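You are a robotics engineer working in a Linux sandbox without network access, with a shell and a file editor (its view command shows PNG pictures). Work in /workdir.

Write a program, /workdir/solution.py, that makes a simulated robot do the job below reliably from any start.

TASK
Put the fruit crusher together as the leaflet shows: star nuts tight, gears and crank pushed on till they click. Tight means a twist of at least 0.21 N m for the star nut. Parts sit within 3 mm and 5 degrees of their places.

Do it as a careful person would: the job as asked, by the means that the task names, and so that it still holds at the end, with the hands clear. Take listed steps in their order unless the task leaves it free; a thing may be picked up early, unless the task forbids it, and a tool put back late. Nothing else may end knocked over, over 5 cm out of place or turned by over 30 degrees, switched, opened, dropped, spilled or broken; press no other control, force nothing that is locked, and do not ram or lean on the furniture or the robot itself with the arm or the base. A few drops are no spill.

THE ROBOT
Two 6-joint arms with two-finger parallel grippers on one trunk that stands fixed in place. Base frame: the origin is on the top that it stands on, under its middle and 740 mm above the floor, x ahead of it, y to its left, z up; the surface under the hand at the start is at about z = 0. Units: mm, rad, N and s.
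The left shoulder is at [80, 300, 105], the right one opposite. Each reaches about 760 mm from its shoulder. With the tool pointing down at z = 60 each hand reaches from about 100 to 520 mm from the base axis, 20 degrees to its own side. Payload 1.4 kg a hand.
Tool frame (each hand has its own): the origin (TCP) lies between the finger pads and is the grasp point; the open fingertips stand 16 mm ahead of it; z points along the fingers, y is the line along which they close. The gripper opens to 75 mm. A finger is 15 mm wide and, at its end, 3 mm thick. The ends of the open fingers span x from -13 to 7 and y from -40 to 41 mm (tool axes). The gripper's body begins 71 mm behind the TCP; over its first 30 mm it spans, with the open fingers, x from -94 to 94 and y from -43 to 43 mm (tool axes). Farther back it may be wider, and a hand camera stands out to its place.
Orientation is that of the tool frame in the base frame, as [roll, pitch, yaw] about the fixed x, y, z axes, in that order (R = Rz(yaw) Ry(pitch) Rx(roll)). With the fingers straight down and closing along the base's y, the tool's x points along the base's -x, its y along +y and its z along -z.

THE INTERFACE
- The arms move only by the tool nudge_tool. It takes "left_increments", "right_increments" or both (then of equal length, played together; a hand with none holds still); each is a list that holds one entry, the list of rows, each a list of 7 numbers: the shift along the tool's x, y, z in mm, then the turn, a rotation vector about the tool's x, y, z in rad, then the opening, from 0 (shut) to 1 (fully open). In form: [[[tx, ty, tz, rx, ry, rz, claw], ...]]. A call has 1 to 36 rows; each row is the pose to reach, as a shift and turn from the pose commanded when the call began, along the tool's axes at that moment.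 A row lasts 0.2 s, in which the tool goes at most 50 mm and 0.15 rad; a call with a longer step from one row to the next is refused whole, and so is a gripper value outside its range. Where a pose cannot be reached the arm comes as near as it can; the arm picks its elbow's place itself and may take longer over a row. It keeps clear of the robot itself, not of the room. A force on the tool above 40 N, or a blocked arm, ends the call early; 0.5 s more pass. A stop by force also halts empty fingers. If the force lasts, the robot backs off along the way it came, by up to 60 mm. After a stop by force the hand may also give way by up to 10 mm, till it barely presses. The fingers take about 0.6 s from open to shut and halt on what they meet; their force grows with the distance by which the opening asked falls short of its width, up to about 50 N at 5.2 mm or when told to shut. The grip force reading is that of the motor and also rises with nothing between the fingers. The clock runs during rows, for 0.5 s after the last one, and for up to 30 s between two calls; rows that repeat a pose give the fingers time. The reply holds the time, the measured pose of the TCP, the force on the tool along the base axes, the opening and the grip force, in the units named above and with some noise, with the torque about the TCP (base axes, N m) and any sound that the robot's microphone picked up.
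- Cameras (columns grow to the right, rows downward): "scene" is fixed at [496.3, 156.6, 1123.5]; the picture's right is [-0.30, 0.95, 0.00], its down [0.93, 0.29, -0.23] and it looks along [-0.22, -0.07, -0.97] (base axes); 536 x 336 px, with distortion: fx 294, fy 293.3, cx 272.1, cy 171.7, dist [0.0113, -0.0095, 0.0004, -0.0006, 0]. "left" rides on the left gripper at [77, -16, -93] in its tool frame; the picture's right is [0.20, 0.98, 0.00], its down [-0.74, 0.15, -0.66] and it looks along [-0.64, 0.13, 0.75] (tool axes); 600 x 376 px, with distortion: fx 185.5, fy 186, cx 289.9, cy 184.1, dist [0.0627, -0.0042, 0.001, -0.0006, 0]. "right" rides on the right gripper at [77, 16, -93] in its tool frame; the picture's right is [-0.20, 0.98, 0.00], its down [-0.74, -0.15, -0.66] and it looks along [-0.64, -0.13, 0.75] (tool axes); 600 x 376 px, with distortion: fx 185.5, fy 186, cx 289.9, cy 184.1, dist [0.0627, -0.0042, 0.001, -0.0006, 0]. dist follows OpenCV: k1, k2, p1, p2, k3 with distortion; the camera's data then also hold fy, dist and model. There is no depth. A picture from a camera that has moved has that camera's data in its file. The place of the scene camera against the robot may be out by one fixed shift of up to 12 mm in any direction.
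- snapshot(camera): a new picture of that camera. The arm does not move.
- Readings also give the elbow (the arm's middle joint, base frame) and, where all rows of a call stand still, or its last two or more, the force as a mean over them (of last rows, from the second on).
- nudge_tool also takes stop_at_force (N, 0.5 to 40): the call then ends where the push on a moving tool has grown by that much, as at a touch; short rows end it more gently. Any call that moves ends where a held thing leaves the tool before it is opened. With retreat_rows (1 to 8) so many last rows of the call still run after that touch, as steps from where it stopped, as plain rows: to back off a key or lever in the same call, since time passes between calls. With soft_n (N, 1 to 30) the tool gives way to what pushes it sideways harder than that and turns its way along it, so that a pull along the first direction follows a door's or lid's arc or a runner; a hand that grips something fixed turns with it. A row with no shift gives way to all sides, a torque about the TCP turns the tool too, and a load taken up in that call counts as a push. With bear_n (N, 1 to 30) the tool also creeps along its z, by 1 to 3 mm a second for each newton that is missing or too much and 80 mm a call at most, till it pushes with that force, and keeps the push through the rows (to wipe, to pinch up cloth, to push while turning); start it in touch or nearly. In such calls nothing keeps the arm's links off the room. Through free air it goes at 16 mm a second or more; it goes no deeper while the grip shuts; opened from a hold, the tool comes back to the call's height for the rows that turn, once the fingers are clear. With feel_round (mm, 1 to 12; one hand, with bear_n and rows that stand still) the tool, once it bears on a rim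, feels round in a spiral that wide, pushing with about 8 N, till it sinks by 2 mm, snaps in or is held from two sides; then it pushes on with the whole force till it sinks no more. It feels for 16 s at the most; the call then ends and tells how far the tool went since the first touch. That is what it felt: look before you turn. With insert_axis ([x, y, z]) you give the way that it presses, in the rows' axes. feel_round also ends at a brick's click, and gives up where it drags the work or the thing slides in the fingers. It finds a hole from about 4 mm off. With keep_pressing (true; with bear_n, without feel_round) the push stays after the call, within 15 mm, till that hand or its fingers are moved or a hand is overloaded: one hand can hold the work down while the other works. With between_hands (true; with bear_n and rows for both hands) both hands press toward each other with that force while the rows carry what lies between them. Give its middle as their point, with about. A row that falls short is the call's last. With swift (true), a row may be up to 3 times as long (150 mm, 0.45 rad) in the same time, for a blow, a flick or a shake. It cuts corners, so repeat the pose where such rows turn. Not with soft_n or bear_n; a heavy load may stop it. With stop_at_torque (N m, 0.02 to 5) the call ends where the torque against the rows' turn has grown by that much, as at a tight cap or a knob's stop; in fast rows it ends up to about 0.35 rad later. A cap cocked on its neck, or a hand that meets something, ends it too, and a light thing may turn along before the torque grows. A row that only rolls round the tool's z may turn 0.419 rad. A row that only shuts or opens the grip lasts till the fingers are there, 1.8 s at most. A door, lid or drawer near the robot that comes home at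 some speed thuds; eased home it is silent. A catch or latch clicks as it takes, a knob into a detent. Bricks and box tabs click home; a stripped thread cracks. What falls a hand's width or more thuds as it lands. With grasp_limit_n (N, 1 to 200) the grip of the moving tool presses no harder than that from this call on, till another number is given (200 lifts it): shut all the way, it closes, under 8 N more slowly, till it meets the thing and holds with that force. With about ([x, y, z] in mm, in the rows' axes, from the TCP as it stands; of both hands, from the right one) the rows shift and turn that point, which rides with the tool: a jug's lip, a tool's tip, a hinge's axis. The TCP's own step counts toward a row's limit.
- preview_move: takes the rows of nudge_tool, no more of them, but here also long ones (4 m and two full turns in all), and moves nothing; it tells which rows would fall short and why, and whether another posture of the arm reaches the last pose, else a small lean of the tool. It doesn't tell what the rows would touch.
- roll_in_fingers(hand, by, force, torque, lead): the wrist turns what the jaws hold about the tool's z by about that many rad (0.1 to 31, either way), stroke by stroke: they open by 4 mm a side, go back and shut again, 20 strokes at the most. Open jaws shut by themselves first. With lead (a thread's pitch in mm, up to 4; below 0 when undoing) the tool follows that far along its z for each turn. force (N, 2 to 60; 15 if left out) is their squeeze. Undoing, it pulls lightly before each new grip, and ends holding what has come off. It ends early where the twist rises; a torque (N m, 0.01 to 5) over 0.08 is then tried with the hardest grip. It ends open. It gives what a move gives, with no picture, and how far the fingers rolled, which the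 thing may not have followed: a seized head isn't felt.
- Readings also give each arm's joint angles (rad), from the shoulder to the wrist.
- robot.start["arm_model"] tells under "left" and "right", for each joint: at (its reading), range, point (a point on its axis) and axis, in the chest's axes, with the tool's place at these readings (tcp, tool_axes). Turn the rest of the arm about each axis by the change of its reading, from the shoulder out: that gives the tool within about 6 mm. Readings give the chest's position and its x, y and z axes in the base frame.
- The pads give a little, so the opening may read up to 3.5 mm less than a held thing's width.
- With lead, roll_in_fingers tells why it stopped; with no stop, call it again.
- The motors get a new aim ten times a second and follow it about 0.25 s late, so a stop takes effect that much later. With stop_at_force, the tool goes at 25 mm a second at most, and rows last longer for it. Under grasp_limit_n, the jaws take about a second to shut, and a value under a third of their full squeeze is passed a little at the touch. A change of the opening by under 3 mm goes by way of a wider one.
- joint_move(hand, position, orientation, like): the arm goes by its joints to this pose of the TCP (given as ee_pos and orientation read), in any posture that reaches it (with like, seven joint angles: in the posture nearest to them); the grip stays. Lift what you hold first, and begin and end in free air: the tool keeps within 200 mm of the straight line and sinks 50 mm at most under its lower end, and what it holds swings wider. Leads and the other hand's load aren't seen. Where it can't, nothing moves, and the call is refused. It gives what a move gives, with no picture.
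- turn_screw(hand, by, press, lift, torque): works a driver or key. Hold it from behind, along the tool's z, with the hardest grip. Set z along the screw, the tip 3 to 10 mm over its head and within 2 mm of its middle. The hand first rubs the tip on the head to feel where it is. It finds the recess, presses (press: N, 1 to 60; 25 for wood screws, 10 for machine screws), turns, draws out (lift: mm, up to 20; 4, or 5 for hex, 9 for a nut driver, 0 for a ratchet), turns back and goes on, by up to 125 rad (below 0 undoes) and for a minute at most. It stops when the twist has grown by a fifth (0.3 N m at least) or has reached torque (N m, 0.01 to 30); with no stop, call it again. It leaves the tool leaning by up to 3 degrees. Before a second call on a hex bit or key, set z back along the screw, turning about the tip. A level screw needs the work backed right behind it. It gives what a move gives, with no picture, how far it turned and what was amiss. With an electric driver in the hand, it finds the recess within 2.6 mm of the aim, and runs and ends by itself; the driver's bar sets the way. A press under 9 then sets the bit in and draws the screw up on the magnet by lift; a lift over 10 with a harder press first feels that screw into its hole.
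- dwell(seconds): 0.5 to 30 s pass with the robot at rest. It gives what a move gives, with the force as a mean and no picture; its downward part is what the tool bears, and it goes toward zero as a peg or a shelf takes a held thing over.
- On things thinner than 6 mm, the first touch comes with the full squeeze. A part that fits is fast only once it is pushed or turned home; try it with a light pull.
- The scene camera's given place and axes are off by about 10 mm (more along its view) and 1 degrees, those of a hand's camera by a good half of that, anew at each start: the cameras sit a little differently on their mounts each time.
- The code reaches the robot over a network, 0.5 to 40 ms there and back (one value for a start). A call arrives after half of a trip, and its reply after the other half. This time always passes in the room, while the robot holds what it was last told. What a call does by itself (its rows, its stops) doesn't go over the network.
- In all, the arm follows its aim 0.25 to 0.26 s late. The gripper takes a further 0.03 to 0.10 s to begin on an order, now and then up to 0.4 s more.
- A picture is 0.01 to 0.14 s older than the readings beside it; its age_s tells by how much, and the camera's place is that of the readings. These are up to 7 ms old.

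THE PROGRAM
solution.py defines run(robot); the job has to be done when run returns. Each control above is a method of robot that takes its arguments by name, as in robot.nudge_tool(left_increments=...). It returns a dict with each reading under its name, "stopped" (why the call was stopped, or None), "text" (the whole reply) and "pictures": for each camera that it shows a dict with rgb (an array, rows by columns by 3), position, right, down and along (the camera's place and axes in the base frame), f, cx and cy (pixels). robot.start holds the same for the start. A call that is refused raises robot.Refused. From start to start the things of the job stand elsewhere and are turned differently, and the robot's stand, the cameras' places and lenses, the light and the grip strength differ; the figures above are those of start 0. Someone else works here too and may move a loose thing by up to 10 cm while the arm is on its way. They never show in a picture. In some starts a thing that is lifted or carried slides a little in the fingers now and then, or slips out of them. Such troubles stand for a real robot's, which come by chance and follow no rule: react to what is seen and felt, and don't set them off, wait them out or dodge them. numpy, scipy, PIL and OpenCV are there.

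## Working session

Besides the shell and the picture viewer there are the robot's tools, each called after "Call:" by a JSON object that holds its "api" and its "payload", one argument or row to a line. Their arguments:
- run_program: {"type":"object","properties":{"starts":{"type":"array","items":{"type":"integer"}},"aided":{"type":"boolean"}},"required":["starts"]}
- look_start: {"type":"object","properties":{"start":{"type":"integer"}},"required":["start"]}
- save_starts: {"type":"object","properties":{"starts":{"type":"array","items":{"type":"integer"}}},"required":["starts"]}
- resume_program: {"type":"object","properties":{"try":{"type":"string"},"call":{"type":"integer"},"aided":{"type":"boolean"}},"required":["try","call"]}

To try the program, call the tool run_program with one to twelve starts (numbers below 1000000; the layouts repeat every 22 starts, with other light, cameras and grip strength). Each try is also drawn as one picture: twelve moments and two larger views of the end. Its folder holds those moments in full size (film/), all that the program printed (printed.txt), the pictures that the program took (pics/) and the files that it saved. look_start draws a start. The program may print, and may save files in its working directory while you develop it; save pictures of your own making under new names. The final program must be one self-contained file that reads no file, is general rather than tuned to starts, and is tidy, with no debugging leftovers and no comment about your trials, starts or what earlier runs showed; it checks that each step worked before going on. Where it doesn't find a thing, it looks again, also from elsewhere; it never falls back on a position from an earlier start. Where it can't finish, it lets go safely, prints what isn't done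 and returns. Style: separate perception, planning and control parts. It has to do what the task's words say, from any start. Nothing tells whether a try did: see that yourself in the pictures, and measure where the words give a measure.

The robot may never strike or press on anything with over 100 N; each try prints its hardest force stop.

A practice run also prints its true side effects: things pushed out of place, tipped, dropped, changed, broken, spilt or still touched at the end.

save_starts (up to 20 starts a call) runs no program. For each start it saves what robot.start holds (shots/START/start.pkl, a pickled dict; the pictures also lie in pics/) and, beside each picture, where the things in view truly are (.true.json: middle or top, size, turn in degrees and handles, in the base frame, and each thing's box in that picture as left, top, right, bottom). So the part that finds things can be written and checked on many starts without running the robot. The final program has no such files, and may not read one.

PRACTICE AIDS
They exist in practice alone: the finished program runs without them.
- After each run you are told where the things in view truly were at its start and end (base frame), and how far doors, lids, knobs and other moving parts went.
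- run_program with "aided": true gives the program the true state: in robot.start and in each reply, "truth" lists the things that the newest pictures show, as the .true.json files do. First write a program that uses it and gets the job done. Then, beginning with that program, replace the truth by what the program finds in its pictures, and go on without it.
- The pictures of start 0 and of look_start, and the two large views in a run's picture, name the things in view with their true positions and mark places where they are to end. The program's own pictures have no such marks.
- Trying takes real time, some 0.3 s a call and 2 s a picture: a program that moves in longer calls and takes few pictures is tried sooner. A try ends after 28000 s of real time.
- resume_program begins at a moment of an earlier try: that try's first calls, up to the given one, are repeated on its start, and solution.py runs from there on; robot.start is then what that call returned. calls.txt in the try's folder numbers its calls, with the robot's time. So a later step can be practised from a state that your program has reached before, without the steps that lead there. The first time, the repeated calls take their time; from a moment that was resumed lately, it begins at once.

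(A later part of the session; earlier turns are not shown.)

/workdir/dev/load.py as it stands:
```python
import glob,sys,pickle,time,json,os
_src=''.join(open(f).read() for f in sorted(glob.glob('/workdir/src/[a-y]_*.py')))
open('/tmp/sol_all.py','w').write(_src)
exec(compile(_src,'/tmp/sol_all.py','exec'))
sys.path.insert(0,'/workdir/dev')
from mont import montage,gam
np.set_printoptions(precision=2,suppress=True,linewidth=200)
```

```bash
cd /workdir; cat src/o_mounting.py
```

```text
# ======================================================================
# Control III: bringing a part onto its seat
# ======================================================================

class Fitting:
    """Brings the part that a hand holds onto its seat; SEARCH holds the offsets that it tries in each round."""

    BITE, SEARCH = 4.0, (circle(1.3, 4), circle(2.4, 7))

    def __init__(self, handler, hop, seat):
        self.handler, self.seat, self.play, self.world = handler, seat, hop.drop_play, handler.world
        self.hand, self.arm, self.part, self.frame = hop.hand, handler.arms[hop.hand], hop.hand.held, self.world.frame
        self.goal, self.aside = inverse(self.frame.pose) @ hop.target, np.zeros(3)
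        self.spare = (self.goal - seat.local)[:3, 3] @ seat.outward

    @property
    def outward(self):
        return self.frame.pose[:3, :3] @ self.seat.outward

    @property
    def local(self):
        return inverse(self.frame.pose) @ self.part.pose

    @property
    def out(self):
        """How far the part still has to go."""
        return (self.local - self.seat.local)[:3, 3] @ self.seat.outward

    def target(self, out):
        """The part's pose when it is that far out of its seat."""
        return self.frame.pose @ moved(self.goal, (out - self.spare) * self.seat.outward + self.aside)

    def tool(self, out):
        return self.target(out) @ inverse(self.part.local)

    def path(self):
        """Poses that the tool is going to pass."""
        return [self.tool(self.spare), self.tool(self.spare) @ shift(z=-BACK_OFF)]

    def push(self, out, force, step):
        self.arm.press(self.arm.straight(self.tool(out), step), -force * self.outward, self.part.local[:3, 3])

    def poise(self, out):
        self.arm.line(self.tool(out + 1), 6)
        self.arm.settle(self.tool(out), 0.6, 3, self.part.local[:3, 3], self.outward)

    def wiggle(self, out):
        """Rocks the part about its way in, and rubs it round on the rim that it has met."""
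        phases, middle = np.linspace(0, 2 * PI, 17)[1:], self.target(out)[:3, 3]
        angles = 1.4 / self.part.shape.radius * np.sin(phases)
        rubs = np.minimum(3 * np.sin(phases / 2), 2)[:, None] * np.c_[np.cos(2 * phases), np.sin(2 * phases)]
        across = axes_pose(self.outward, X)[:3, :2]
        tools = [moved(turned(self.tool(out), angle * self.outward, middle), across @ rub) for angle, rub in zip(angles, rubs)]
        self.arm.press(self.arm.joints_for(tools), -self.outward, self.part.local[:3, 3])

    def align(self, doubt):
        """Hovers before the seat, and learns from both hands' cameras how the part lies to it."""
        self.aside = np.zeros(3)
        self.arm.line(self.tool(self.seat.travel + HOVER + 2), 6)
        self.arm.make_aim_sure()
        self.world.belief.loosen(self.part, self.part.about_middle(spread(1.2, 0)) + self.hand.grip_slack(doubt, 2 * doubt))
        self.handler.watch(self.hand, self.part)
        self.handler.witness(self.hand, self.part, self.part.pose[:3, 3], self.arm.joints_for(self.path()))

    def enter(self):
        """Tells whether the part got past the rim of its seat."""
        inside = self.seat.travel - self.BITE
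        self.poise(self.seat.travel + HOVER - 1)
        self.push(inside - 4, 1, 2)
        if self.out > inside:
            self.wiggle(inside - 4)
        return self.out < inside

    def bring_home(self):
        """Tells whether the part went all the way."""
        for force, near_enough in ((2, 2.5), (6, 6.0)):
            self.push(self.spare - 2, force * (self.spare < 1), 5)
            if self.spare + 2.5 < self.out < self.seat.travel - self.BITE:
                self.wiggle(max(self.out - 6, self.spare - 2))
            self.arm.relax()
            if self.out < self.spare + near_enough:
                return True
        return False

    def mount(self):
        """Tries spot by spot round where the way in seems to be; if none will do, a small part is taken anew."""
        across = axes_pose(self.seat.outward, X)[:3, :2]
        for doubt, offsets in zip((1, 3), self.SEARCH):
            self.align(doubt)
            for offset in [np.zeros(2), *offsets]:
                self.aside = across @ offset
                if self.enter() and self.bring_home():
                    return
            self.world.belief.loosen(self.frame, self.frame.about_middle(spread((0.5, 0.5, 0), (0, 0, 0.2))))
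        self.arm.line(self.tool(self.seat.travel + 20), 6)
        self.hand.grip = replace(self.hand.grip, mounts=not self.part.kind.small)
        raise Setback(f"the {self.seat.name} does not go on")

    def release(self, out=0.0, slack=spread(1.5, 1.5)):
        seated = self.frame.pose @ moved(self.seat.nearest(self.local), out * self.seat.outward)
        self.part.put(self.frame, seated, slack)
        self.seat.part = self.part
        self.handler.let_go(self.hand, self.play)

    def run(self):
        self.handler.carry(self.hand, self.target(self.seat.travel + 20))
        self.mount()
        self.release()


class DishFitting(Fitting):
    """The dish has room all round, so nothing guides it: it is steered all the way down."""

    def enter(self):
        self.poise(self.seat.travel + HOVER)
        self.arm.line(self.tool(self.spare + 20), 12)
        self.poise(self.spare + 4)
        return True

    def bring_home(self):
        self.push(self.spare - 1, 0, 5)
        self.arm.relax()
        return self.out < self.spare + 10

    def release(self):
        super().release(slack=spread((2, 2, 0.3), (0.3, 0.3, 2)))


class RollerFitting(Fitting):
    """The forks guide a roller from the sides, but it has little play along its shaft."""

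    SEARCH = grid(0, (1.6, -1.6, 3.2, -3.2), 0)[:, :2], grid((0, 2, -2), (2.2, -2.2), 0)[:, :2]


class ClickFitting(Fitting):
    """A gear or the crank is pushed along its shaft till it clicks."""

    BITE, SEARCH = 7.5, (circle(2.5, 4), circle(4.0, 7))

    def bring_home(self):
        sounds = len(self.handler.sounds)
        self.push(0, 1, 3)
        if self.out > 5:
            self.wiggle(0)
        for force in (4, 7, 10, 14):
            if self.out < 7 and not self.handler.has_clicked(sounds):
                self.arm.press([self.hand.motors], -force * self.outward, self.part.local[:3, 3], begin=0.6)
                self.world.belief.loosen(self.frame, self.frame.about_middle(spread((0.03, 0.1, 0), (0, 0, 0.03))) * force ** 2)
        self.arm.relax()
        return self.handler.has_clicked(sounds)


class NutFitting(Fitting):
    """A star nut is turned on the top of its stud till its thread has caught."""

    def __init__(self, handler, hop, seat):
        super().__init__(handler, hop, seat)
        self.angle = first_turn(self.world, self.hand, hop.target, seat.travel)
        self.start = self.goal = self.goal @ rot_z(self.angle)

    def turning(self, out, step):
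        angles = np.linspace(0, self.angle, int(self.angle / step) + 2)
        return self.target(out) @ rot_z(-angles) @ inverse(self.part.local)

    def path(self):
        turning = self.turning(self.seat.travel, 0.4)
        return [*turning, turning[-1] @ shift(z=-BACK_OFF)]

    def enter(self):
        self.poise(self.seat.travel + HOVER - 1)
        self.push(self.seat.travel - 2, 2, 2)
        path = self.arm.joints_for(self.turning(self.seat.travel - 2, 0.09)[1:])
        self.arm.press(path, -2 * self.outward, self.part.local[:3, 3], begin=1.0)
        self.arm.relax()
        return True

    def bring_home(self):
        """Tells whether the nut stands a light pull."""
        before = self.out
        self.arm.line(moved(self.hand.tool.pose, 7 * self.outward), 2.5)
        caught = self.out < before + 3
        if caught:
            self.arm.relax()
        return caught

    def release(self):
        super().release(self.seat.travel - 1)


class Centring:
    """Looks down at the dish that was let go in the frame, and nudges it to the middle of its place."""

    NEAR_ENOUGH, MOST_NUDGES = 1.5, 4

    def __init__(self, handler, seat):
        self.handler, self.world, self.seat, self.dish = handler, handler.world, seat, seat.part

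    @property
    def miss(self):
        """The way that the dish still has to go, in its own axes."""
        return apply(inverse(self.dish.local), self.seat.local[:3, 3]) * (1, 1, 0)

    def measure(self, hands):
        sightings = [self.handler.look_down(hand, self.dish) for hand in hands]
        if not any(sighting.seen for sighting in sightings):
            raise Missing(self.dish, "is not on its seat")

    def nudge(self):
        """Pushes the dish along the axis on which it is farther off; returns the hand that did it."""
        axis = np.abs(self.miss).argmax()
        way = np.eye(3)[axis] * np.sign(self.miss[axis])
        hand, touching = best_nudge(self.world, self.dish, way, self.miss @ way)
        arm = self.handler.arms[hand]

        def tool(onward, up=0.0):
            return self.dish.pose @ moved(touching, onward * way + up * Z)

        self.handler.park(self.world.other(hand))
        self.handler.go(hand, hand.motors_for(hand.eased(tool(-NUDGE_START, NUDGE_RISE))))
        self.handler.look(hand)
        arm.line(tool(-NUDGE_START))
        self.handler.look(hand)
        arm.line(tool(-4), 3)
        if arm.settle(tool(-3), 1.0) < 3:
            travel = self.miss @ way - 0.3
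            arm.line(tool(travel - 1), 1.5)
            arm.settle(tool(travel), 0.6, 3)
            self.dish.local = self.dish.local @ shift(*travel * way)
            self.world.belief.loosen(self.dish, spread(0.7 + 1.3 * np.abs(way) - 0.6 * Z, (0.1, 0.1, 1)))
        arm.line(tool(-NUDGE_START), 5)
        arm.line(tool(-NUDGE_START, NUDGE_RISE))
        return hand

    def run(self):
        self.measure(sorted(self.world.hands, key=lambda hand: -sweep(hand.motors, PARKED)))
        for _ in range(self.MOST_NUDGES):
            if norm(self.miss) > self.NEAR_ENOUGH:
                hand = self.nudge()
                self.measure([hand, self.world.other(hand)])
        if not self.seat.holds(self.dish.local):
            raise Setback(f"the {self.seat.name} does not sit right")
        self.seat.done = True


class Tightening:
    """Runs a nut that has caught its thread down the stud, stroke by stroke, and tightens it.

    On the way down the grip is so light that the pads slip before the thread takes harm.
    """

    SQUEEZE, SEATED, TIGHT, TORQUE = 3.0, 0.2, 0.5, 0.7

    def __init__(self, handler, seat):
        self.handler, self.seat, self.nut, self.frame = handler, seat, seat.part, handler.world.frame
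        self.stroke = best_stroke(handler.world, seat)
        self.hand, self.arm, self.rise = self.stroke.hand, handler.arms[self.stroke.hand], 0.0

    @property
    def out(self):
        return float(np.clip((self.nut.local - self.seat.local)[2, 3], 0, self.seat.travel))

    @property
    def twist(self):
        """The torque with which the nut holds against the hand, with the joints' friction."""
        lever = (self.hand.tool.pose[:3, 3] - self.nut.middle) / 1000
        return (self.arm.torque + np.cross(lever, self.arm.force))[2]

    def tool(self, share=1.0):
        """The tool's pose when it has made that share of the stroke."""
        return self.frame.pose @ self.seat.local @ shift(z=self.out) @ rot_z(-share * self.stroke.angle) @ self.stroke.tool

    def aims(self, shares):
        return self.arm.lead(self.arm.joints_for([moved(self.tool(share), self.rise * Z) for share in shares]))

    def strokes(self, count):
        """Ends with the fingers still shut, and tells whether the nut went along with them."""
        shares = np.linspace(0, 1, int(self.stroke.angle / 0.33) + 2)
        back, forth = self.aims(shares[-2::-1]), self.aims(shares[1:])
        wide, narrow = (NUT_WIDTH + 2 * STROKE_PLAY) / FULL_GAP, (NUT_WIDTH - self.SQUEEZE) / FULL_GAP
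        aims = [self.arm.aim] + (back + back[-1:] * 2 + forth + forth[-1:] * 2) * count
        openings = ([wide] * (len(back) + 2) + [narrow] * (len(forth) + 2)) * count
        if self.arm.play(aims[:-1], openings, swift=True)["stopped"]:
            return False
        if not NUT_WIDTH - self.SQUEEZE + 0.7 < self.hand.gap < NUT_WIDTH + 2:
            return False
        angle = count * self.stroke.angle
        self.nut.local = self.nut.local @ shift(z=-min(PITCH * angle / (2 * PI), self.out)) @ rot_z(-angle)
        self.handler.world.belief.loosen(self.nut, spread((0, 0, 0.3), (0, 0, 4)))
        self.rise = np.clip(self.rise + 0.6 * (self.tool() - self.hand.tool.pose)[2, 3], -5, 5)
        return True

    def regain(self, share):
        """Opens the fingers and brings them to that share of the stroke."""
        self.arm.set_gap(NUT_WIDTH + 2 * STROKE_PLAY)
        self.arm.make_aim_sure()
        self.arm.line(self.tool(share))
        self.arm.settle(self.tool(share))

    def wrench(self):
        """Twists the nut with the hardest grip and a set torque; tells whether it held against that."""
        self.regain(0.2)
        self.arm.set_gap(0)
        if not NUT_WIDTH - 7 < self.hand.gap < NUT_WIDTH + 2:
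            raise Setback(f"the fingers closed to {self.hand.gap:.0f} mm on the star nut")
        for _ in range(3):
            onward = turned(self.hand.tool.pose, -0.01 * Z, self.nut.middle)
            self.arm.press(self.arm.joints_for([onward]), np.zeros(3), np.zeros(3), -1000 * self.TORQUE * Z)
            if self.twist > self.TIGHT:
                self.arm.relax()
                return True
        self.regain(1.0)
        return False

    def run(self):
        self.handler.reach(self.hand, self.nut, self.tool, NUT_WIDTH + 2 * STROKE_PLAY)
        count = 2 if self.stroke.angle > 60 * DEG else 3
        for _ in range(int(1.8 * self.seat.travel / PITCH * 2 * PI / self.stroke.angle / count)):
            if (not self.strokes(count) or self.twist > self.SEATED or self.out == 0) and self.wrench():
                break
        else:
            raise Setback("the star nut does not get tight")
        self.handler.let_go(self.hand, STROKE_PLAY)
        self.handler.watch(self.hand, self.nut)
        if self.out > 3.5:
            raise Setback(f"the star nut is stiff {self.out:.0f} mm above its seat")
        self.seat.done = True


def verify(handler, seat):
    """Looks at a part that was let go on its seat, from the side too if there is any doubt.

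    That a gear or the crank has clicked tells more about its place than a picture does.
    """
    part = seat.part
    hand = min(handler.world.hands, key=lambda hand: norm(hand.tool.pose[:3, 3] - part.middle))
    sightings = [handler.sight(hand, part)]
    if sightings[0].score < SURE_FIT or sightings[0].share < 0.3 or not seat.holds(part.local):
        sightings.append(handler.witness(hand, part, part.middle))
    if all(sighting.absent for sighting in sightings):
        raise Missing(part, "is not on its seat")
    if not (handler.has_clicked() if seat.clicks else seat.holds(part.local)):
        seat.part = None
        raise Setback(f"the {seat.name} does not sit right")
    seat.done = True


def fitting_for(seat):
    special = {DISH: DishFitting, WHITE_ROLLER: RollerFitting, BLACK_ROLLER: RollerFitting, NUT: NutFitting}
    return ClickFitting if seat.clicks else special.get(seat.kind, Fitting)
```

```bash
cd /workdir; cat src/d_kinds.py src/p_scout.py src/q_job.py
```

```text
# ======================================================================
# The kinds of parts: how each may lie, and how it may be held
# ======================================================================

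PAD = np.array([(5.8, 0, 16), (-3.6, 0, 16), (-17.3, 0, 4), (-31.7, 0, -12), (5.8, 0, -12)])
PAD_MIDDLE = np.array([-4, 0, 5])


@dataclass(eq=False)
class Grip:
    """The tool's pose in a part's axes; only some grips are fit for mounting the part.

    leeway is by how much the hand may seem to graze things with it.
    """
    tool: np.ndarray
    width: float
    cost: float
    mounts: bool
    leeway: float = 0.0


def grid(xs, ys, zs):
    return np.stack(np.meshgrid(xs, ys, zs, indexing="ij"), -1).reshape(-1, 3).astype(float)


def pinches(patch, across, width, down, degrees, fences=(), mounts=True, cost=0.0):
    """Grips that close along across and cover the patch as well as the fences allow.

    The fingers come along down, turned about across by each of the degrees. A fence (n, d) keeps them at n.p >= d.
    """
    middle, offsets = patch.mean(0), grid(np.arange(-18, 6), 0, np.arange(-6, 19))
    grips = []
    for sign, angle in itertools.product(SIGNS, degrees):
        axes = turn(unit(across) * angle * DEG) @ axes_pose(down, np.cross(sign * np.asarray(across), down))
        x, _, z = np.moveaxis((patch - middle) @ axes[:3, :3] + offsets[:, None], -1, 0)
        inside = np.min([5.8 - x, 16 - z, 0.66 * (x + 3.6) + 0.75 * (16 - z), z + 12], axis=0)
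        misses = 1 - np.clip(inside / 2.5, 0, 1).mean(1) + 0.004 * np.linalg.norm(offsets - PAD_MIDDLE, axis=1)
        corners = middle + (PAD - offsets[:, None]) @ axes[:3, :3].T
        for normal, least in fences:
            misses[(corners @ normal).min(1) < least] = 9
        best = misses.argmin()
        if misses[best] < 0.7:
            grips.append(Grip(moved(axes, middle) @ shift(*-offsets[best]), width, cost + 4 * misses[best], mounts))
    return grips


def wall_pinches(rim, outward, slope, depth, places):
    """Grips on a thin wall that leans outward by slope, at places along its rim."""
    along, down = np.cross(Z, outward), -unit(Z + math.tan(slope) * outward)
    patch = rim + grid((-6, 0, 6), np.linspace(2, depth, 4), 0)[:, :2] @ np.array([along, down])
    return [grip for place in places
            for grip in pinches(patch + place * along, np.cross(down, along), 2.5, down, range(-30, 31, 15),
                                [(-down, -down @ rim - depth - 5)], cost=abs(place) / 60)]


@dataclass(eq=False)
class Kind:
    """What is known of a thing beforehand. The first of its rests is the one that it is put down in."""
    name: str
    shape: Shape
    tint: str = None
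    symmetry: int = 1
    rests: tuple = (np.eye(4),)
    grips: list = ()
    weight: float = 0.3
    teeter: float = 0.0
    drive_end: Shape = None

    @property
    def small(self):
        return self.shape.radius < 60

    @property
    def height(self):
        """How high the thing may stand."""
        return max(np.ptp(apply(rest, self.shape.corners)[:, 2]) for rest in self.rests)

    @property
    def patch_area(self):
        """The least and the most of the ground that the thing's tint may cover in a picture."""
        x, y, z = np.sort(self.shape.high - self.shape.low)
        return (0.1 if self.tint in ("grey", "red") else 0.2) * y * z, 3.5 * (x + y) * z

    @property
    def patch_offset(self):
        """How far that patch's middle may lie from the thing's."""
        return max((0.8 if self.tint == "grey" else 0.45) * self.shape.radius, 9)

    @property
    def round(self):
        return self.symmetry > 12

    @property
    def symmetries(self):
        return rot_z(np.arange(self.symmetry) * 2 * PI / self.symmetry)

    def angle_between(self, a, b):
        """By how much two poses of the thing are turned against each other, but for its symmetry."""
        return math.acos(min((np.trace(a[:3, :3].T @ (b @ self.symmetries)[:, :3, :3], axis1=1, axis2=2).max() - 1) / 2, 1))

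    def standing(self, rotation, x, y, z):
        """The pose with this rotation in which the thing's middle is over x, y and its foot at z."""
        middle, foot = apply(rotation, self.shape.middle), apply(rotation, self.shape.corners)[:, 2].min()
        return moved(rotation, (x - middle[0], y - middle[1], z - foot))

    def leans(self, rest):
        """A rotation that the thing rests in and those from which it falls back into it, each with its cost."""
        tilts = [share * self.teeter * axis for share in (0.5, -0.5, 1, -1) for axis in (X, Y) if self.teeter]
        return np.array([rest] + [turn(tilt) @ rest for tilt in tilts]), 5 * np.array([0] + [norm(tilt) for tilt in tilts])

    def nearest_rest(self, placed):
        """The number of the rest that a pose comes nearest to, and the direction in the thing that is then up."""
        ups = np.array([(rest @ self.symmetries)[:, 2, :3] for rest in self.rests])
        rest, symmetry = np.unravel_index((ups @ placed[2, :3]).argmax(), ups.shape[:2])
        return rest, ups[rest, symmetry]

    def at_rest(self, placed, z):
        """The pose in which the thing comes to rest when it is let go on a level surface."""
        rotation = turn(turn_onto(placed[:3, :3] @ self.nearest_rest(placed)[1], Z)) @ pose(placed[:3, :3])
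        return self.standing(rotation, *apply(placed, self.shape.middle)[:2], z)


def steps(first, last):
    return np.arange(first, last + 1, 7.5)


def bearing_kind():
    def faces(*heights):
        return grid(0, (-8, 8), heights), X, 17.2, -Z

    def flanges(*heights):
        return grid((-7.5, 7.5), 0, heights), Y, 26.2, -Z

    grips = (pinches(*faces(16, 21, 26, 31), steps(-45, 45), [(Z, 4)])
             + pinches(*faces(8, 14, 20, 26), steps(-90, -30), [(Z, 3), (Y, -10.5)], cost=0.3)
             + pinches(*faces(8, 14, 20, 26), range(-135, -90, 15), [(Y, -10.5)], False)
             + pinches(*faces(26, 29, 32), range(-45, 46, 15), [(Z, 22)], False, 1.0)
             + pinches(*flanges(14, 20, 26, 32), steps(-30, 30), [(Z, 5)], False)
             + pinches(*flanges(8, 14, 20, 26), steps(30, 90), [(Z, 3), (X, -6.3)], False)
             + pinches(*flanges(8, 14, 20, 26), range(105, 136, 15), [(X, -6.3)], False)
             + pinches(*flanges(26, 29, 32), range(-45, 46, 15), [(Z, 22)], False, 1.0)
             + pinches(*flanges(26, 29, 32), range(30, 91, 15), [(Z, 19), (X, -6.3)], False, 1.0)
             + pinches(grid(7.5, 0, (8, 14, 20, 26)), Y, 26.2, -Z, range(45, 136, 15), [(X, -1)], False, 3.0)
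             + pinches(grid(0, (7, 11), (8, 14, 20, 26)), X, 17.2, -Z, range(-135, -44, 15), [(Y, -1)], False, 3.0))
    return Kind("bearing", bearing_shape(), "brass", 2, (np.eye(4), rot_y(PI / 2), rot_x(PI / 2), rot_x(PI)),
                grips, 0.6, 14 * DEG)


def roller_kind(tint, end):
    grips = [grip for depth in (2.5, 5.5)
             for grip in pinches(grid(0, (-depth, depth), (-2, 3, 8)), X, 39.6, -Y, range(-45, 46, 15),
                                 [(Y, -depth - 5)], cost=1.5 / depth)]
    return Kind(tint + " roller", roller_shape(tint, end), tint, 36, (rot_x(PI / 2),), grips, 2.0,
                drive_end=drive_end_shape(end))


def nut_kind():
    knob = grid(0, (-2, 2), (13, 16, 19, 22))
    grips = (pinches(knob, X, NUT_WIDTH, -Z, steps(-45, 45), [(Z, 4)])
             + pinches(knob, X, NUT_WIDTH, -Z, range(-45, 46, 15), [(Z, 14.5)])
             + pinches(knob, X, NUT_WIDTH, -Z, steps(-90, -30), [(Z, 2.5), (Y, -11)], mounts=False)
             + pinches(knob, X, NUT_WIDTH, -Z, steps(-150, -90), [(-Z, -20.5), (Y, -11)], mounts=False))
    return Kind("star nut", nut_shape(), "black", 6, (np.eye(4), rot_x(92 * DEG), rot_x(69 * DEG), rot_x(PI)),
                grips, 0.3, 20 * DEG)


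def gear_kind(tint):
    grips = pinches(grid(0, (-2, 2), (11, 13, 15, 17, 19)), X, 22, -Z, steps(0, 60), [(Z, 9.3)])
    return Kind(tint + " gear", gear_shape(tint), tint, 24, (np.eye(4), rot_x(PI)), grips, 0.2)


def crank_kind():
    grips = pinches(grid((-5, 0, 2), 0, (11, 14, 17, 20)), Y, 21.6, -Z, steps(-75, 0), [(Z, 5.5)])
    for sign in SIGNS:
        grips += pinches(grid(57.6, (-2, 2), (36, 42, 48, 54)), X, 18.4, -Z, sign * steps(30, 90),
                         [(Z, 26), (-sign * Y, -7.3)], mounts=False)
    return Kind("crank", crank_shape(), "red", 1, (rot_y(14 * DEG), np.eye(4), rot_x(PI / 2), rot_x(-PI / 2)),
                grips, 0.5, 14 * DEG)


BOARD = Kind("board", board_shape())
FRAME = Kind("frame", frame_shape(), "green", 2)
DISH = Kind("pulp dish", dish_shape(), "white", 2, weight=0.8,
            grips=wall_pinches(np.array([63.7, 0, 36]), X, 4.5 * DEG, 9, (-15, 0, 15)))
HOPPER = Kind("hopper", hopper_shape(), "grey", 2, weight=2.5,
              grips=wall_pinches(np.array([55, 0, 68]), X, 16.9 * DEG, 19, (0,))
              + wall_pinches(np.array([0, 67, 68]), Y, 18.6 * DEG, 19, (0,)))
BEARING, NUT, CRANK = bearing_kind(), nut_kind(), crank_kind()
WHITE_ROLLER, BLACK_ROLLER = roller_kind("white", LONG_END), roller_kind("black", SHORT_END)
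WHITE_GEAR, BLACK_GEAR = gear_kind("white"), gear_kind("black")


@dataclass(eq=False)
class Seat:
    """Where a part belongs, in the frame's axes; it gets there from travel away, along -outward."""
    name: str
    kind: Kind
    local: np.ndarray
    outward: np.ndarray
    travel: float
    part: object = None
    done: bool = False

    @property
    def clicks(self):
        return self.outward[1] > 0.5

    def nearest(self, local):
        """Of the poses in which the part sits, the one that is nearest to this."""
        error = inverse(self.local) @ local
        period = 2 * PI / (3600 if self.kind.round or self.kind in (NUT, CRANK) else self.kind.symmetry)
        return self.local @ rot_z(round(yaw_of(error[:3, 0]) / period) * period)

    def holds(self, local):
        distance, angle = difference(self.nearest(local), local)
        return distance < 3 and angle < 5 * DEG


def leaflet():
    """The seats, in the leaflet's order."""
    level = rot_x(-PI / 2)
    seats = [Seat("pulp dish", DISH, shift(z=7), Z, WALL_TOP - 7)]
    seats += [Seat("bearing", BEARING, shift(x * SLOT_X, y * WALL_MIDDLE, SLOT_FLOOR) @ rot_z(PI / 2),
                   Z, WALL_TOP - SLOT_FLOOR) for y in SIGNS for x in SIGNS]
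    seats += [Seat(kind.name, kind, shift(x * SLOT_X, 0, AXLE_HEIGHT) @ level, Z, 40)
              for x, kind in ((1, WHITE_ROLLER), (-1, BLACK_ROLLER))]
    seats += [Seat("hopper", HOPPER, shift(z=WALL_TOP), Z, STUD_TOP - WALL_TOP)]
    seats += [Seat("star nut", NUT, shift(x * STUD_X, 0, WALL_TOP + PLATE), Z, STUD_TOP - WALL_TOP - PLATE)
              for x in (-1, 1)]
    seats += [Seat(kind.name, kind, shift(x * SLOT_X, COLLAR, AXLE_HEIGHT) @ level, Y, end - COLLAR)
              for x, kind, end in ((1, WHITE_GEAR, LONG_END), (-1, BLACK_GEAR, SHORT_END))]
    return seats + [Seat("crank", CRANK, shift(SLOT_X, COLLAR + 20, AXLE_HEIGHT) @ level @ rot_z(PI / 2),
                         Y, LONG_END - COLLAR - 20)]
# ======================================================================
# Control IV: searching the work area
# ======================================================================

class Scout:
    """Moves the cameras about till things are found."""

    MOST_VIEWS, FIRST_SWEEP = 20, 7

    def __init__(self, handler):
        self.handler, self.world, self.eyes, self.has_surveyed = handler, handler.world, handler.eyes, False

    def look_from(self, hand, motors):
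        self.handler.park(self.world.other(hand))
        self.handler.go(hand, motors)
        picture = self.handler.look(hand)
        self.eyes.follow(picture, self.world.board)
        return picture

    def look_further(self, finder, hints):
        view = most_telling_view(self.world, *finder.wishes(hints), [picture.pose for picture in finder.album])
        if not view:
            raise Setback("there is no place to look from")
        finder.add(self.look_from(*view))

    def search(self, finder, things, hints):
        """Goes on looking till the things are known, or there is little hope."""
        finder.study()
        for _ in range(self.MOST_VIEWS):
            if not all(thing.known for thing in things):
                self.look_further(finder, hints)
                finder.study()
        finder.settle(forced=True)

    def find_again(self, things):
        if not all(thing.known for thing in things):
            with Finder(self.eyes) as finder:
                self.search(finder, things, finder.hints(self.eyes.overview()))
        for thing in things:
            thing.newly_lost = False

    def find_frame(self):
        """The scene camera shows where the frame stands; if not, the hands' cameras seek it."""
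        for hand in self.world.hands:
            self.handler.park(hand)
        finder, picture, frame = Finder(self.eyes), self.eyes.overview(), self.world.frame
        guesses = [guess for spot, area in finder.patches(picture, ["green"], 70.0)[:2] if area > FRAME.patch_area[0]
                   for guess in finder.guesses_at([picture], FRAME, spot) if guess.sightings]
        best = max(guesses, key=lambda guess: guess.sightings[picture].score, default=None)
        if best and best.sightings[picture].seen:
            frame.put(None, best.pose, LYING_FLAT)
            self.eyes.accept(picture, frame, FRAME.shape, best.sightings[picture])
        self.find_again([frame])
        if not frame.known:
            raise Setback("the frame is nowhere to be seen")

    def find_board(self):
        """The frame stands on the board."""
        board, picture = self.world.board, self.eyes.overview()
        board.put(None, moved(board.pose, (self.world.frame.middle - board.middle) * Y), spread((8, 8, 0.05), (0.02, 0.02, 1)))
        self.eyes.gauge_light(picture)
        self.eyes.follow(picture, board, board.about_middle(spread((25, 25, 0.01), (0.01, 0.01, 2))), 1.0)

    def calibrate(self, finder, hand):
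        """Learns from the frame how an arm and its camera truly stand."""
        frame = self.world.frame
        self.handler.arms[hand].set_gap(FULL_GAP)
        self.eyes.find_own_fingers(hand, self.eyes.picture(hand))
        for side in ((-0.3, hand.side, 1.2), (-1, 0.2 * hand.side, 1.5), (0.2, 0.5 * hand.side, 1.5)):
            space = Space(self.world, hand, other_arm=False, floor=self.world.unseen_height)
            motors = view_for(space, frame, frame.middle, (200, 260), lambda views: 3 * np.arccos(views @ unit(side)))
            if motors is not None:
                finder.add(self.look_from(hand, motors))

    def survey(self):
        """Finds the frame, the board and all the parts."""
        self.find_frame()
        self.find_board()
        with Finder(self.eyes) as finder:
            hints = finder.hints(self.eyes.overview())
            for hand in self.world.hands:
                self.calibrate(finder, hand)
            for _ in range(self.FIRST_SWEEP):
                self.look_further(finder, hints)
            self.search(finder, self.world.things, hints)
        self.has_surveyed = True
# ======================================================================
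# The job
# ======================================================================

class Job:
    MOST_SETBACKS = 8

    def __init__(self, robot):
        self.robot, self.handler, self.seats = robot, Handler(robot), leaflet()
        self.world = self.handler.world
        self.parts = [self.world.add(seat.kind) for seat in self.seats]
        self.planner, self.scout = Planner(self.world), Scout(self.handler)

    def choose(self, seat):
        """The part for the seat, and its next carry."""
        used = [other.part for other in self.seats]
        spare = [part for part in self.parts if part.kind is seat.kind and part not in used]
        held = [part for part in spare if self.world.holder(part)]
        if not held:
            self.scout.find_again([part for part in self.parts if part in spare or part.newly_lost])
        options, trouble = [], Setback(f"the {seat.name} is nowhere to be seen")
        for part in held or [part for part in spare if part.known]:
            try:
                options.append((self.planner.next_hop(part, seat), part))
            except Setback as setback:
                trouble = setback if part.parent else Missing(part, "cannot be taken as it seems to lie")
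        if not options:
            raise trouble
        return min(options, key=lambda option: option[0].cost)

    def advance(self, seat):
        """Does the next thing that the seat needs."""
        if not self.world.frame.known:
            self.scout.find_frame()
        if seat.part and seat.kind in (DISH, NUT):
            return (Centring if seat.kind is DISH else Tightening)(self.handler, seat).run()
        if seat.part:
            return verify(self.handler, seat)
        hop, part = self.choose(seat)
        if not hop.hand.held:
            self.planner.tried.append((part, hop))
            return self.handler.take(hop, part)
        if hop.final:
            return fitting_for(seat)(self.handler, hop, seat).run()
        return self.handler.set_down(hop)

    def recover(self, setback):
        """Brings the belief in line with what went wrong, and gets the hands free."""
        print(setback)
        gone = [hand.held for hand in self.world.hands if hand.has_lost_part]
        for thing in gone + ([setback.thing] if isinstance(setback, Missing) else []):
            thing.forget()
            for hand in self.world.hands:
                hand.held = None if hand.held is thing else hand.held
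            for seat in self.seats:
                seat.part = None if seat.part is thing else seat.part
        for hand in self.world.hands:
            if sweep(hand.motors, PARKED) > 60:
                self.handler.back_off(hand)

    def persist(self, step, is_done):
        """Repeats a step till its end is reached or too much has gone wrong; tells which."""
        setbacks = 0
        for _ in range(4 * self.MOST_SETBACKS):
            try:
                if not is_done() and setbacks < self.MOST_SETBACKS:
                    step()
            except (Setback, self.robot.Refused) as setback:
                setbacks += 1
                with contextlib.suppress(Setback, self.robot.Refused):
                    self.recover(setback)
        return is_done()

    def withdraw(self):
        """Lays down what a hand still holds, and takes the hands away."""
        for hand in sorted(self.world.hands, key=lambda hand: not hand.held):
            if hand.held:
                self.handler.set_down(self.planner.way_to_put_down(hand.held))
            self.handler.park(hand)

    def run(self):
        hands = self.world.hands
        if self.persist(self.scout.survey, lambda: self.scout.has_surveyed):
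            for seat in self.seats:
                if not self.persist(functools.partial(self.advance, seat), lambda: seat.done):
                    break
        self.persist(self.withdraw, lambda: all(not hand.held and sweep(hand.motors, PARKED) <= 60 for hand in hands))
        undone = [seat.name for seat in self.seats if not seat.done]
        print("Not done: " + ", ".join(undone) if undone else "The fruit crusher is put together.")


def run(robot):
    Job(robot).run()
```

```bash
cd /workdir/dev; cat b3.py; cat b2.py; cat /tmp/b3.txt; ls /tmp/all_*; cat lg.sh; cat ed.py
```

```text
# all hand poses of a run: b3.py run  -> /tmp/all_run.pkl
from rr import *
run=sys.argv[1];G=load(run);out=[];_r=G['Handler'].read
def read(H,reply):
    _r(H,reply);W=H.world;name,kw,_=H.robot.R[H.robot.i];h=kw.get('hand') or [k for k in kw if 'incr' in k][0].split('_')[0];hand=W.hands[h=='right'];A=H.arms[hand]
    if hand.tool.pose[2,3]<230: out.append(dict(t=reply['clock'],i=H.robot.i,hand=h,tool=hand.tool.pose,gap=hand.gap,F=A.force,M=A.torque,held=hand.held and hand.held.kind.name,things=[(t.kind.name,t.pose) for t in W.things if t.known and t is not hand.held]))
G['Handler'].read=read
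replay(G,run,'s');pickle.dump(out,open(f'/tmp/all_{run}.pkl','wb'));print(run,len(out))
from load import *
KS={k.name:k for k in globals().values() if isinstance(k,Kind)}
np.set_printoptions(precision=0,suppress=True)
for f in sorted(glob.glob('/tmp/blk_*.pkl')):
  last=None
  for c in pickle.load(open(f,'rb')):
    T=c['tool'];Ti=inverse(T);side=SIDES[c['hand']]
    miss=apply(Ti,c['goal'][:3,3]);F=Ti[:3,:3]@c['F'];M=Ti[:3,:3]@c['M']*1000
    if last is not None and norm(T[:3,3]-last)<1.5: continue
    last=T[:3,3]
    parts={'fing':np.vstack([apply(shift(y=s*c['gap']/2),f.skin(3)) for f,s in zip(FINGERS,SIGNS)]),'palm':PALM.skin(4),'cam':camera_shape(side).skin(4)}
    res=[]
    for n,P in parts.items():
        Q=apply(T,P)
        for name,placed in c['things']+[('stand',np.eye(4))]:
            sh=STAND if name=='stand' else KS[name].shape
            if name!='stand' and norm(apply(placed,sh.middle)-T[:3,3])>sh.radius+200: continue
            d=sh.outside_by(apply(inverse(placed),Q));k=d.argmin()
            if d[k]<16: res.append((d[k],n,name,P[k]))
        k=Q[:,2].argmin()
        if Q[k,2]<16: res.append((Q[k,2],n,'table',P[k]))
    print(c['run'][2:],c['t'],c['hand'][0],'at',T[:3,3],'z',(T[:3,2]*10),'gap',c['gap'],'miss',miss,'F',F,'lever',np.cross(F,M)/(F@F),'|',' ; '.join(f'{d:.0f} {n}-{m} {p}' for d,n,m,p in sorted(res,key=lambda r:r[0])[:4]))
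#!/bin/bash
# lg.sh run t0 t1 [maxlines]
awk -v a=$2 -v b=$3 '$1>=a && $1<=b' /workdir/runs/$1/log.txt | grep -v "${SKIP:-settle\|frame e\|hopper e\|board e\|STATE}" | sed 's/array//; s/np.float64//g; s/  */ /g; s/(\[/[/g; s/\])/]/g; s/\[ /[/g; s/ \]/]/g; s/nudge_tool: //; s/advance:[0-9]* > //g' | cut -c1-${W:-150} | head -${4:-80}
def sub(f,a,b):
    f='/workdir/'+f;s=open(f).read();assert s.count(a)==1,(f,s.count(a),a);open(f,'w').write(s.replace(a,b))
def cut(f,a,b,new):
    f='/workdir/'+f;s=open(f).read();assert s.count(a)==1,(f,s.count(a),a);i=s.index(a);j=s.index(b,i) if b else len(s);open(f,'w').write(s[:i]+new+s[j:])ls: cannot access '/tmp/all_*': No such file or directory
```

```bash
cd /workdir; cat src/g_world.py src/i_eyes.py; cat src/e_kinematics.py
```

```text
# ======================================================================
# The world as the robot believes it to be
# ======================================================================

WORK_AREA = ((80, 560), (-620, 700))


def about_middle(shape, room_pose, covariance):
    """The covariance of a shape's twist, from one in the room's axes about its middle."""
    a = adjoint(shift(*shape.middle) @ pose(room_pose[:3, :3].T))
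    return a @ covariance @ a.T


class Thing(Body):
    def __init__(self, belief, kind):
        super().__init__(belief, None, np.eye(4), np.zeros((6, 6)))
        self.kind, self.shape, self.known, self.was_known = kind, kind.shape, False, False
        self.newly_lost, self.votes = False, 0.0

    @property
    def middle(self):
        return apply(self.pose, self.shape.middle)

    def put(self, parent, room_pose, covariance):
        """The covariance is given in the room's axes."""
        super().put(parent, room_pose, about_middle(self.shape, room_pose, covariance))
        self.known = self.was_known = True

    def forget(self):
        """The thing's pose is kept only as the place where it was last seen."""
        self.put(None, self.pose, np.zeros((6, 6)))
        self.known, self.newly_lost, self.votes = False, True, 0.0

    def overlaps(self, other):
        if norm(self.middle - other.middle) > self.shape.radius + other.shape.radius:
            return False
        small, large = sorted((self, other), key=lambda thing: thing.shape.radius)
        points = apply(inverse(large.pose) @ small.pose, small.shape.skin(small.shape.radius / 8))
        return large.shape.outside_by(points).min() < -2.5 or norm(self.middle - other.middle) < small.shape.radius / 2

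    def about_middle(self, covariance):
        """The covariance of the thing's twist, from one in the room's axes."""
        return about_middle(self.shape, self.pose, covariance)

    def about_parent(self, covariance):
        """The covariance of the thing's twist, from one in its parent's axes."""
        a = adjoint(inverse(self.local))
        return a @ covariance @ a.T


class Hand(Linkage):
    """An arm with its gripper."""

    def __init__(self, belief, chest, name):
        super().__init__(belief, chest, SIDES[name])
        self.name, self.camera_shape = name, camera_shape(SIDES[name])
        self.gap, self.held, self.grip, self.gripped_gap = FULL_GAP, None, None, 0.0

    def fingers(self, tool, gap):
        return [(finger, tool @ shift(y=sign * gap / 2)) for finger, sign in zip(FINGERS, SIGNS)]

    @property
    def has_lost_part(self):
        return bool(self.held) and self.gap < 0.4 * self.gripped_gap

    def grip_slack(self, millimetres, degrees):
        """The covariance of a shift of the held part between the pads, which leave it play mostly along themselves."""
        across = degrees * (0.1 if self.held.kind.small and self.grip.mounts else 0.4)
        spin = spread(0, (0, 0, degrees * (self.held.kind in (NUT, CRANK))))
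        return self.held.about_parent(spread(millimetres * np.array([1, 0.2, 1]), (across, degrees, across))) + spin

    def bodies(self, motors=None):
        """The shapes of the whole arm, each with its pose, as it stands or at other joint angles."""
        motors = self.motors if motors is None else motors
        tool, links = self.tool_at(motors), self.links_at(motors)
        return (self.fingers(tool, self.gap) + [(PALM, tool), (self.camera_shape, tool)]
                + [(shape, links[k]) for k, shape in LINK_SHAPES.items()])


class World:
    def __init__(self):
        self.belief = Belief()
        chest = Body(self.belief, None, shift(z=105) @ rot_y(-1 * DEG), spread((5, 4, 3.5), (0.6, 1.0, 1.8)))
        self.hands = [Hand(self.belief, chest, name) for name in SIDES]
        self.things = []
        self.board, self.frame = self.add(BOARD), self.add(FRAME)
        self.board.local = shift(330, 0, BOARD_TOP)

    def add(self, kind):
        self.things.append(Thing(self.belief, kind))
        return self.things[-1]

    @property
    def unseen_height(self):
        """How high the things may stand whose places are not known."""
        return max((BOARD_TOP + thing.kind.height for thing in self.things if not thing.known), default=0.0)

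    def bodies(self, but=None):
        """The shapes of the known things on the board, each with its pose."""
        return [(thing.shape, thing.pose) for thing in self.things if thing.known and thing not in (but, self.board)]

    def other(self, hand):
        return self.hands[hand is self.hands[0]]

    def holder(self, thing):
        return next((hand for hand in self.hands if hand.held is thing), None)

    def beyond_board(self, point):
        """How far a point lies beyond the board's nearest edge, and the way out over that edge."""
        local = apply(inverse(self.board.pose), point)[:2]
        beyond = np.abs(local) - self.board.shape.high[:2]
        return beyond.max(), self.board.pose[:3, beyond.argmax()] * np.sign(local[beyond.argmax()])

    def straddles_edge(self, thing):
        beyond = [self.beyond_board(corner)[0] for corner in apply(thing.pose, thing.shape.corners)]
        return min(beyond) < -1 and max(beyond) > 1

    def ground(self, point):
        return BOARD_TOP if not self.board.known or self.beyond_board(point)[0] < 0 else 0.0

    def has_room(self, thing):
        """Whether a thing stays out of the known ones."""
        return not any(thing.overlaps(other) for other in self.things if other.known and other is not self.board)
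# ======================================================================
# Perception II: looking at things that are roughly known
# ======================================================================

OPEN_FINGERS = open_fingers_shape()


class Eyes:
    def __init__(self, robot, world):
        self.robot, self.world, self.rng = robot, world, np.random.default_rng(0)
        self.board_hues = {}
        given = robot.start["pictures"]["scene"]
        axes = np.column_stack([given["right"], given["down"], given["along"]])
        self.scene_camera = Body(world.belief, None, pose(Rotation.from_matrix(axes).as_matrix(), given["position"]),
                                 spread((11, 11, 18), 0.8))

    def overview(self):
        """A new picture of the scene camera."""
        picture = Picture(self.robot.snapshot(camera="scene")["pictures"]["scene"], self.scene_camera)
        picture.covers = [(shape, inverse(picture.pose) @ placed)
                          for hand in self.world.hands for shape, placed in hand.bodies()]
        self.gauge_light(picture)
        return picture

    def picture(self, hand):
        """A new picture of a hand's camera."""
        picture = Picture(self.robot.snapshot(camera=hand.name)["pictures"][hand.name], hand.camera)
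        bodies = hand.bodies()[:3] + self.world.other(hand).bodies()
        picture.covers = [(shape, inverse(hand.camera.pose) @ placed) for shape, placed in bodies]
        self.gauge_light(picture)
        return picture

    def covers(self, picture, but=None):
        back = inverse(picture.pose)
        return picture.covers + [(shape, back @ placed) for shape, placed in self.world.bodies(but)]

    def gauge_light(self, picture):
        """Finds the colour that the bare board has in the picture."""
        board = self.world.board
        grid = np.stack(np.meshgrid(np.arange(-140, 141, 20), np.arange(-400, 401, 20), 0), -1).reshape(-1, 3)
        points = apply(inverse(picture.pose) @ board.pose, grid)
        points = points[picture.in_sight(points, self.covers(picture), margin=6.0)]
        colours = self.board_hues.setdefault(picture.camera, [])
        if len(points) > 12 or not colours:
            pixels = picture.project(points)[None] if len(points) > 12 else self.rng.random((1, 500, 2)) * picture.size
            colours.append(np.median(picture.colours(pixels)[0], axis=0))
        hue = np.median([colour / colour[1] for colour in colours], axis=0)
        picture.board_colour = hue * math.sqrt(colours[-1][1] * np.median([colour[1] for colour in colours]))

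    def sight(self, picture, thing, slack=0.0, twist=np.zeros(6), seek=True, tint_weight=TINT_WEIGHT):
        """Fits the thing near where it is believed to be, or a twist away; slack is a covariance to search beyond that."""
        covariance = thing.belief.covariance_of(thing.jacobian_from(picture.camera))
        covariance = 1.5 * covariance + slack + thing.about_middle(spread(0.3, 0.2))
        return fit_shape(picture, thing.shape, inverse(picture.pose) @ thing.pose @ from_twist(twist), covariance,
                         self.covers(picture, thing), self.rng if seek else None, tint_weight)

    def follow(self, picture, thing, slack=None, enough=SURE_FIT):
        """Learns from the picture where the thing is, and returns the sighting.

        If it fits less than enough where it should be, it is sought as far around as the covariance slack;
        since glare may hide a tint, that is tried by the edges alone too.
        """
        sought, nearest = (self.sight(picture, thing, seek=seek) for seek in (True, False))
        sighting = nearest if nearest.score > sought.score - 0.03 else sought
        if slack is not None and sighting.score < enough and sighting.length > 20:
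            twists = self.rng.multivariate_normal(np.zeros(6), slack, 20) * np.linspace(0, 1.3, 20)[:, None]
            other = max((self.sight(picture, thing, slack / 4, twist, tint_weight=TINT_WEIGHT * (count % 3 != 1))
                         for count, twist in enumerate(twists)),
                        key=lambda s: s.score * (s.length > 0.6 * sighting.length))
            if other.score > max(sighting.score + 0.12, GOOD_FIT + 0.05) and other.length > 40:
                self.world.belief.loosen(thing, slack)
                sighting = other
        if sighting.seen:
            self.accept(picture, thing, thing.shape, sighting, thing.kind.round)
            self.tell_ends_apart(thing, {picture: sighting})
        return sighting

    def check_loose_things(self, picture, but=None):
        """Forgets the things that the picture should show lying about, and does not."""
        for thing in self.world.things:
            if thing.kind.grips and thing.known and not thing.parent and thing is not but:
                if norm(thing.middle - picture.pose[:3, 3]) < 400:
                    sighting = self.sight(picture, thing)
                    self.tell_ends_apart(thing, {picture: sighting})
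                    if sighting.score < POOR_FIT and sighting.share > 0.6 and sighting.length > 60:
                        thing.forget()

    def tell_ends_apart(self, thing, sightings):
        """The pictures of a loose roller vote on which end of it is the drive end."""
        if thing.kind.drive_end and not thing.parent:
            for (picture, sighting), sign in itertools.product(sightings.items(), SIGNS):
                if sighting.seen:
                    placed = sighting.placed @ rot_x(PI * (sign < 0))
                    end = fit_shape(picture, thing.kind.drive_end, placed, spread(0.4, 0.3),
                                    self.covers(picture, thing) + [(BARREL, placed)], self.rng)
                    thing.votes += sign * (end.edges - 0.3) * min(end.length / 60, 1)
            if thing.votes < 0:
                thing.put(None, thing.pose @ rot_x(PI), spread((2, 2, 0.5), (0.5, 0.5, 2)))
                thing.votes = -thing.votes

    def accept(self, picture, body, shape, sighting, is_round=False):
        """Takes a sighting into the belief, allowing for errors that all of its edges share."""
        middle = apply(sighting.placed, shape.middle)
        pixel, reach = norm(middle) / picture.focal[0], min(shape.radius, norm(middle) / 2)
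        across = math.hypot(0.1, 0.15 * pixel)
        shared = spread((across, across, across * max(norm(middle) / reach, 1)), across / reach / DEG)
        to_body = adjoint(inverse(sighting.placed) @ axes_pose(middle, X, middle))
        shared = to_body @ shared @ to_body.T + is_round * np.diag([0, 0, 0, 0, 0, 1.0])
        damping = np.linalg.inv(np.eye(6) + sighting.information @ shared)

        def pull():
            residual = to_twist(inverse(body.pose) @ picture.pose @ sighting.placed)
            return damping @ (sighting.information @ residual + sighting.pull)

        body.belief.fuse(body.jacobian_from(picture.camera), damping @ sighting.information, pull)

    def find_own_fingers(self, hand, picture):
        """Finds how the camera sits on the hand, from the open fingers in its picture."""
        covariance = self.world.belief.covariance_of(hand.tool.jacobian_from(hand.camera))
        expected = inverse(hand.camera.local)
        sighting = max((fit_shape(picture, OPEN_FINGERS, expected, 1.5 * covariance, [], self.rng) for _ in range(3)),
                       key=lambda s: s.score)
        if sighting.score > 0.45:
            self.accept(picture, hand.tool, OPEN_FINGERS, sighting)
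        return sighting
# ======================================================================
# The arms' kinematics
# ======================================================================

SIDES = {"left": 1.0, "right": -1.0}
JOINT_LOW = np.array([-2.583, -1.536, 0.035, -1.536, 0.035, -2.059])
JOINT_HIGH = np.array([3.019, 2.059, 3.054, 1.536, 3.107, 2.059])
UPPER_ARM, FOREARM, WRIST = np.array([0, 0, 264.0]), np.array([-60, 0, 245.0]), np.array([0, 0, 74.0])
SHOULDER_OUT, TOOL_OUT = 20.0, np.array([44, 0, 166.3])
LINK_MASSES = ((1, (0, 0, 132), 1.24), (2, (-50, 0, 125), 0.85), (3, (-40, 0, 50), 0.46),
               (4, (0, 0, 0), 0.35), (5, (5, 0, 75), 0.75))
LINK_BALLS = ((1, (0, 0, 130)), (1, (0, 0, 200)), (1, (0, 0, 264)), (2, (-45, 0, 60)), (2, (-55, 0, 120)),
              (2, (-60, 0, 180)), (2, (-60, 0, 245)), (3, (-40, 0, 70)), (4, (0, 0, 0)))
LINK_RADIUS = 42.0
PARKED = np.array([-0.5, -0.3, 1.6, 1.3, PI / 2, 0])


def arm_foot(side):
    return np.array([60, 300 * side, 105.0])


def link_poses(side, q):
    """The six links' poses for joint angles q, or for each of a stack of them."""
    q = np.asarray(q)
    steps = ((arm_foot(side), rot_z(-side * q[..., 0])), (SHOULDER_OUT * X, rot_y(q[..., 1])),
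             (UPPER_ARM, rot_y(q[..., 2])), (FOREARM, rot_y(q[..., 3])),
             (WRIST, rot_x(-side * (q[..., 4] - PI / 2))), (0, rot_z(-side * q[..., 5])))
    return list(itertools.accumulate((moved(rotation, offset) for offset, rotation in steps), np.matmul))


def forward(side, q):
    return link_poses(side, q)[5] @ shift(*TOOL_OUT)


def joint_screws(side, q):
    """Each joint's motion as a twist about the origin, in a column."""
    links = link_poses(side, q)
    axes = np.array([link[:3, :3] @ axis for link, axis in zip(links, (-side * Z, Y, Y, Y, -side * X, -side * Z))])
    return np.hstack([np.cross([link[:3, 3] for link in links], axes), axes]).T


def tool_jacobian(side, q):
    """The TCP's shift and turn for each joint's motion, in a column."""
    return adjoint(shift(*-forward(side, q)[:3, 3])) @ joint_screws(side, q)


def gravity_torques(side, q):
    """What the arm's weight does at each joint, in N m."""
    links, screws, torques = link_poses(side, q), joint_screws(side, q), np.zeros(6)
    for link, middle, mass in LINK_MASSES:
        x, y, _ = apply(links[link], middle)
        torques[:link + 1] += (9.81e-3 * mass * np.array([0, 0, -1, -y, x, 0]) @ screws)[:link + 1]
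    return torques


def backward(side, tool):
    """The joint angles for a tool pose, or for a stack of them; NaN where the arm is too short."""
    wrist = tool[..., :3, 3] - tool[..., :3, :3] @ TOOL_OUT - arm_foot(side)
    swing = np.arctan2(wrist[..., 1], wrist[..., 0])
    rest = rot_z(-swing) @ tool
    pitch = wrap(np.arctan2(rest[..., 0, 2], rest[..., 2, 2]) - 2.1) + 2.1
    rest = rot_y(-pitch) @ rest
    yaw = np.arctan2(-rest[..., 1, 2], rest[..., 2, 2])
    rest = rot_x(-yaw) @ rest
    roll = np.arctan2(rest[..., 1, 0], rest[..., 0, 0])
    out = np.hypot(wrist[..., 0], wrist[..., 1]) - SHOULDER_OUT - WRIST[2] * np.sin(pitch)
    up = wrist[..., 2] - WRIST[2] * np.cos(pitch)
    upper, fore = norm(UPPER_ARM), norm(FOREARM)
    cosine = (out ** 2 + up ** 2 - upper ** 2 - fore ** 2) / (2 * upper * fore)
    bend = np.arccos(np.where(np.abs(cosine) <= 1, cosine, np.nan))
    shoulder = np.arctan2(out, up) - np.arctan2(fore * np.sin(bend), upper + fore * np.cos(bend))
    elbow = bend + math.atan2(-FOREARM[0], FOREARM[2])
    return np.stack([-side * swing, shoulder, elbow, pitch - shoulder - elbow, PI / 2 - side * yaw, -side * roll], -1)


WORK_LOW = np.maximum(JOINT_LOW, [-2.2, -1.2, 0.55, -9, 0.2, -9])
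WORK_HIGH = np.minimum(JOINT_HIGH, [1.9, 9, 2.75, 9, 2.95, 9])


def joint_room(q):
    """How far the joints are from the ends of their useful ranges; below zero if out of reach."""
    return np.nan_to_num(np.minimum(q - WORK_LOW, WORK_HIGH - q).min(-1), nan=-9.0)


def camera_mount(side):
    along = np.array([-0.6428, 0.1332 * side, 0.7544])
    return axes_pose(along, (0.2029 * side, 0.9792, 0), (77.4, -16 * side, -94))
```

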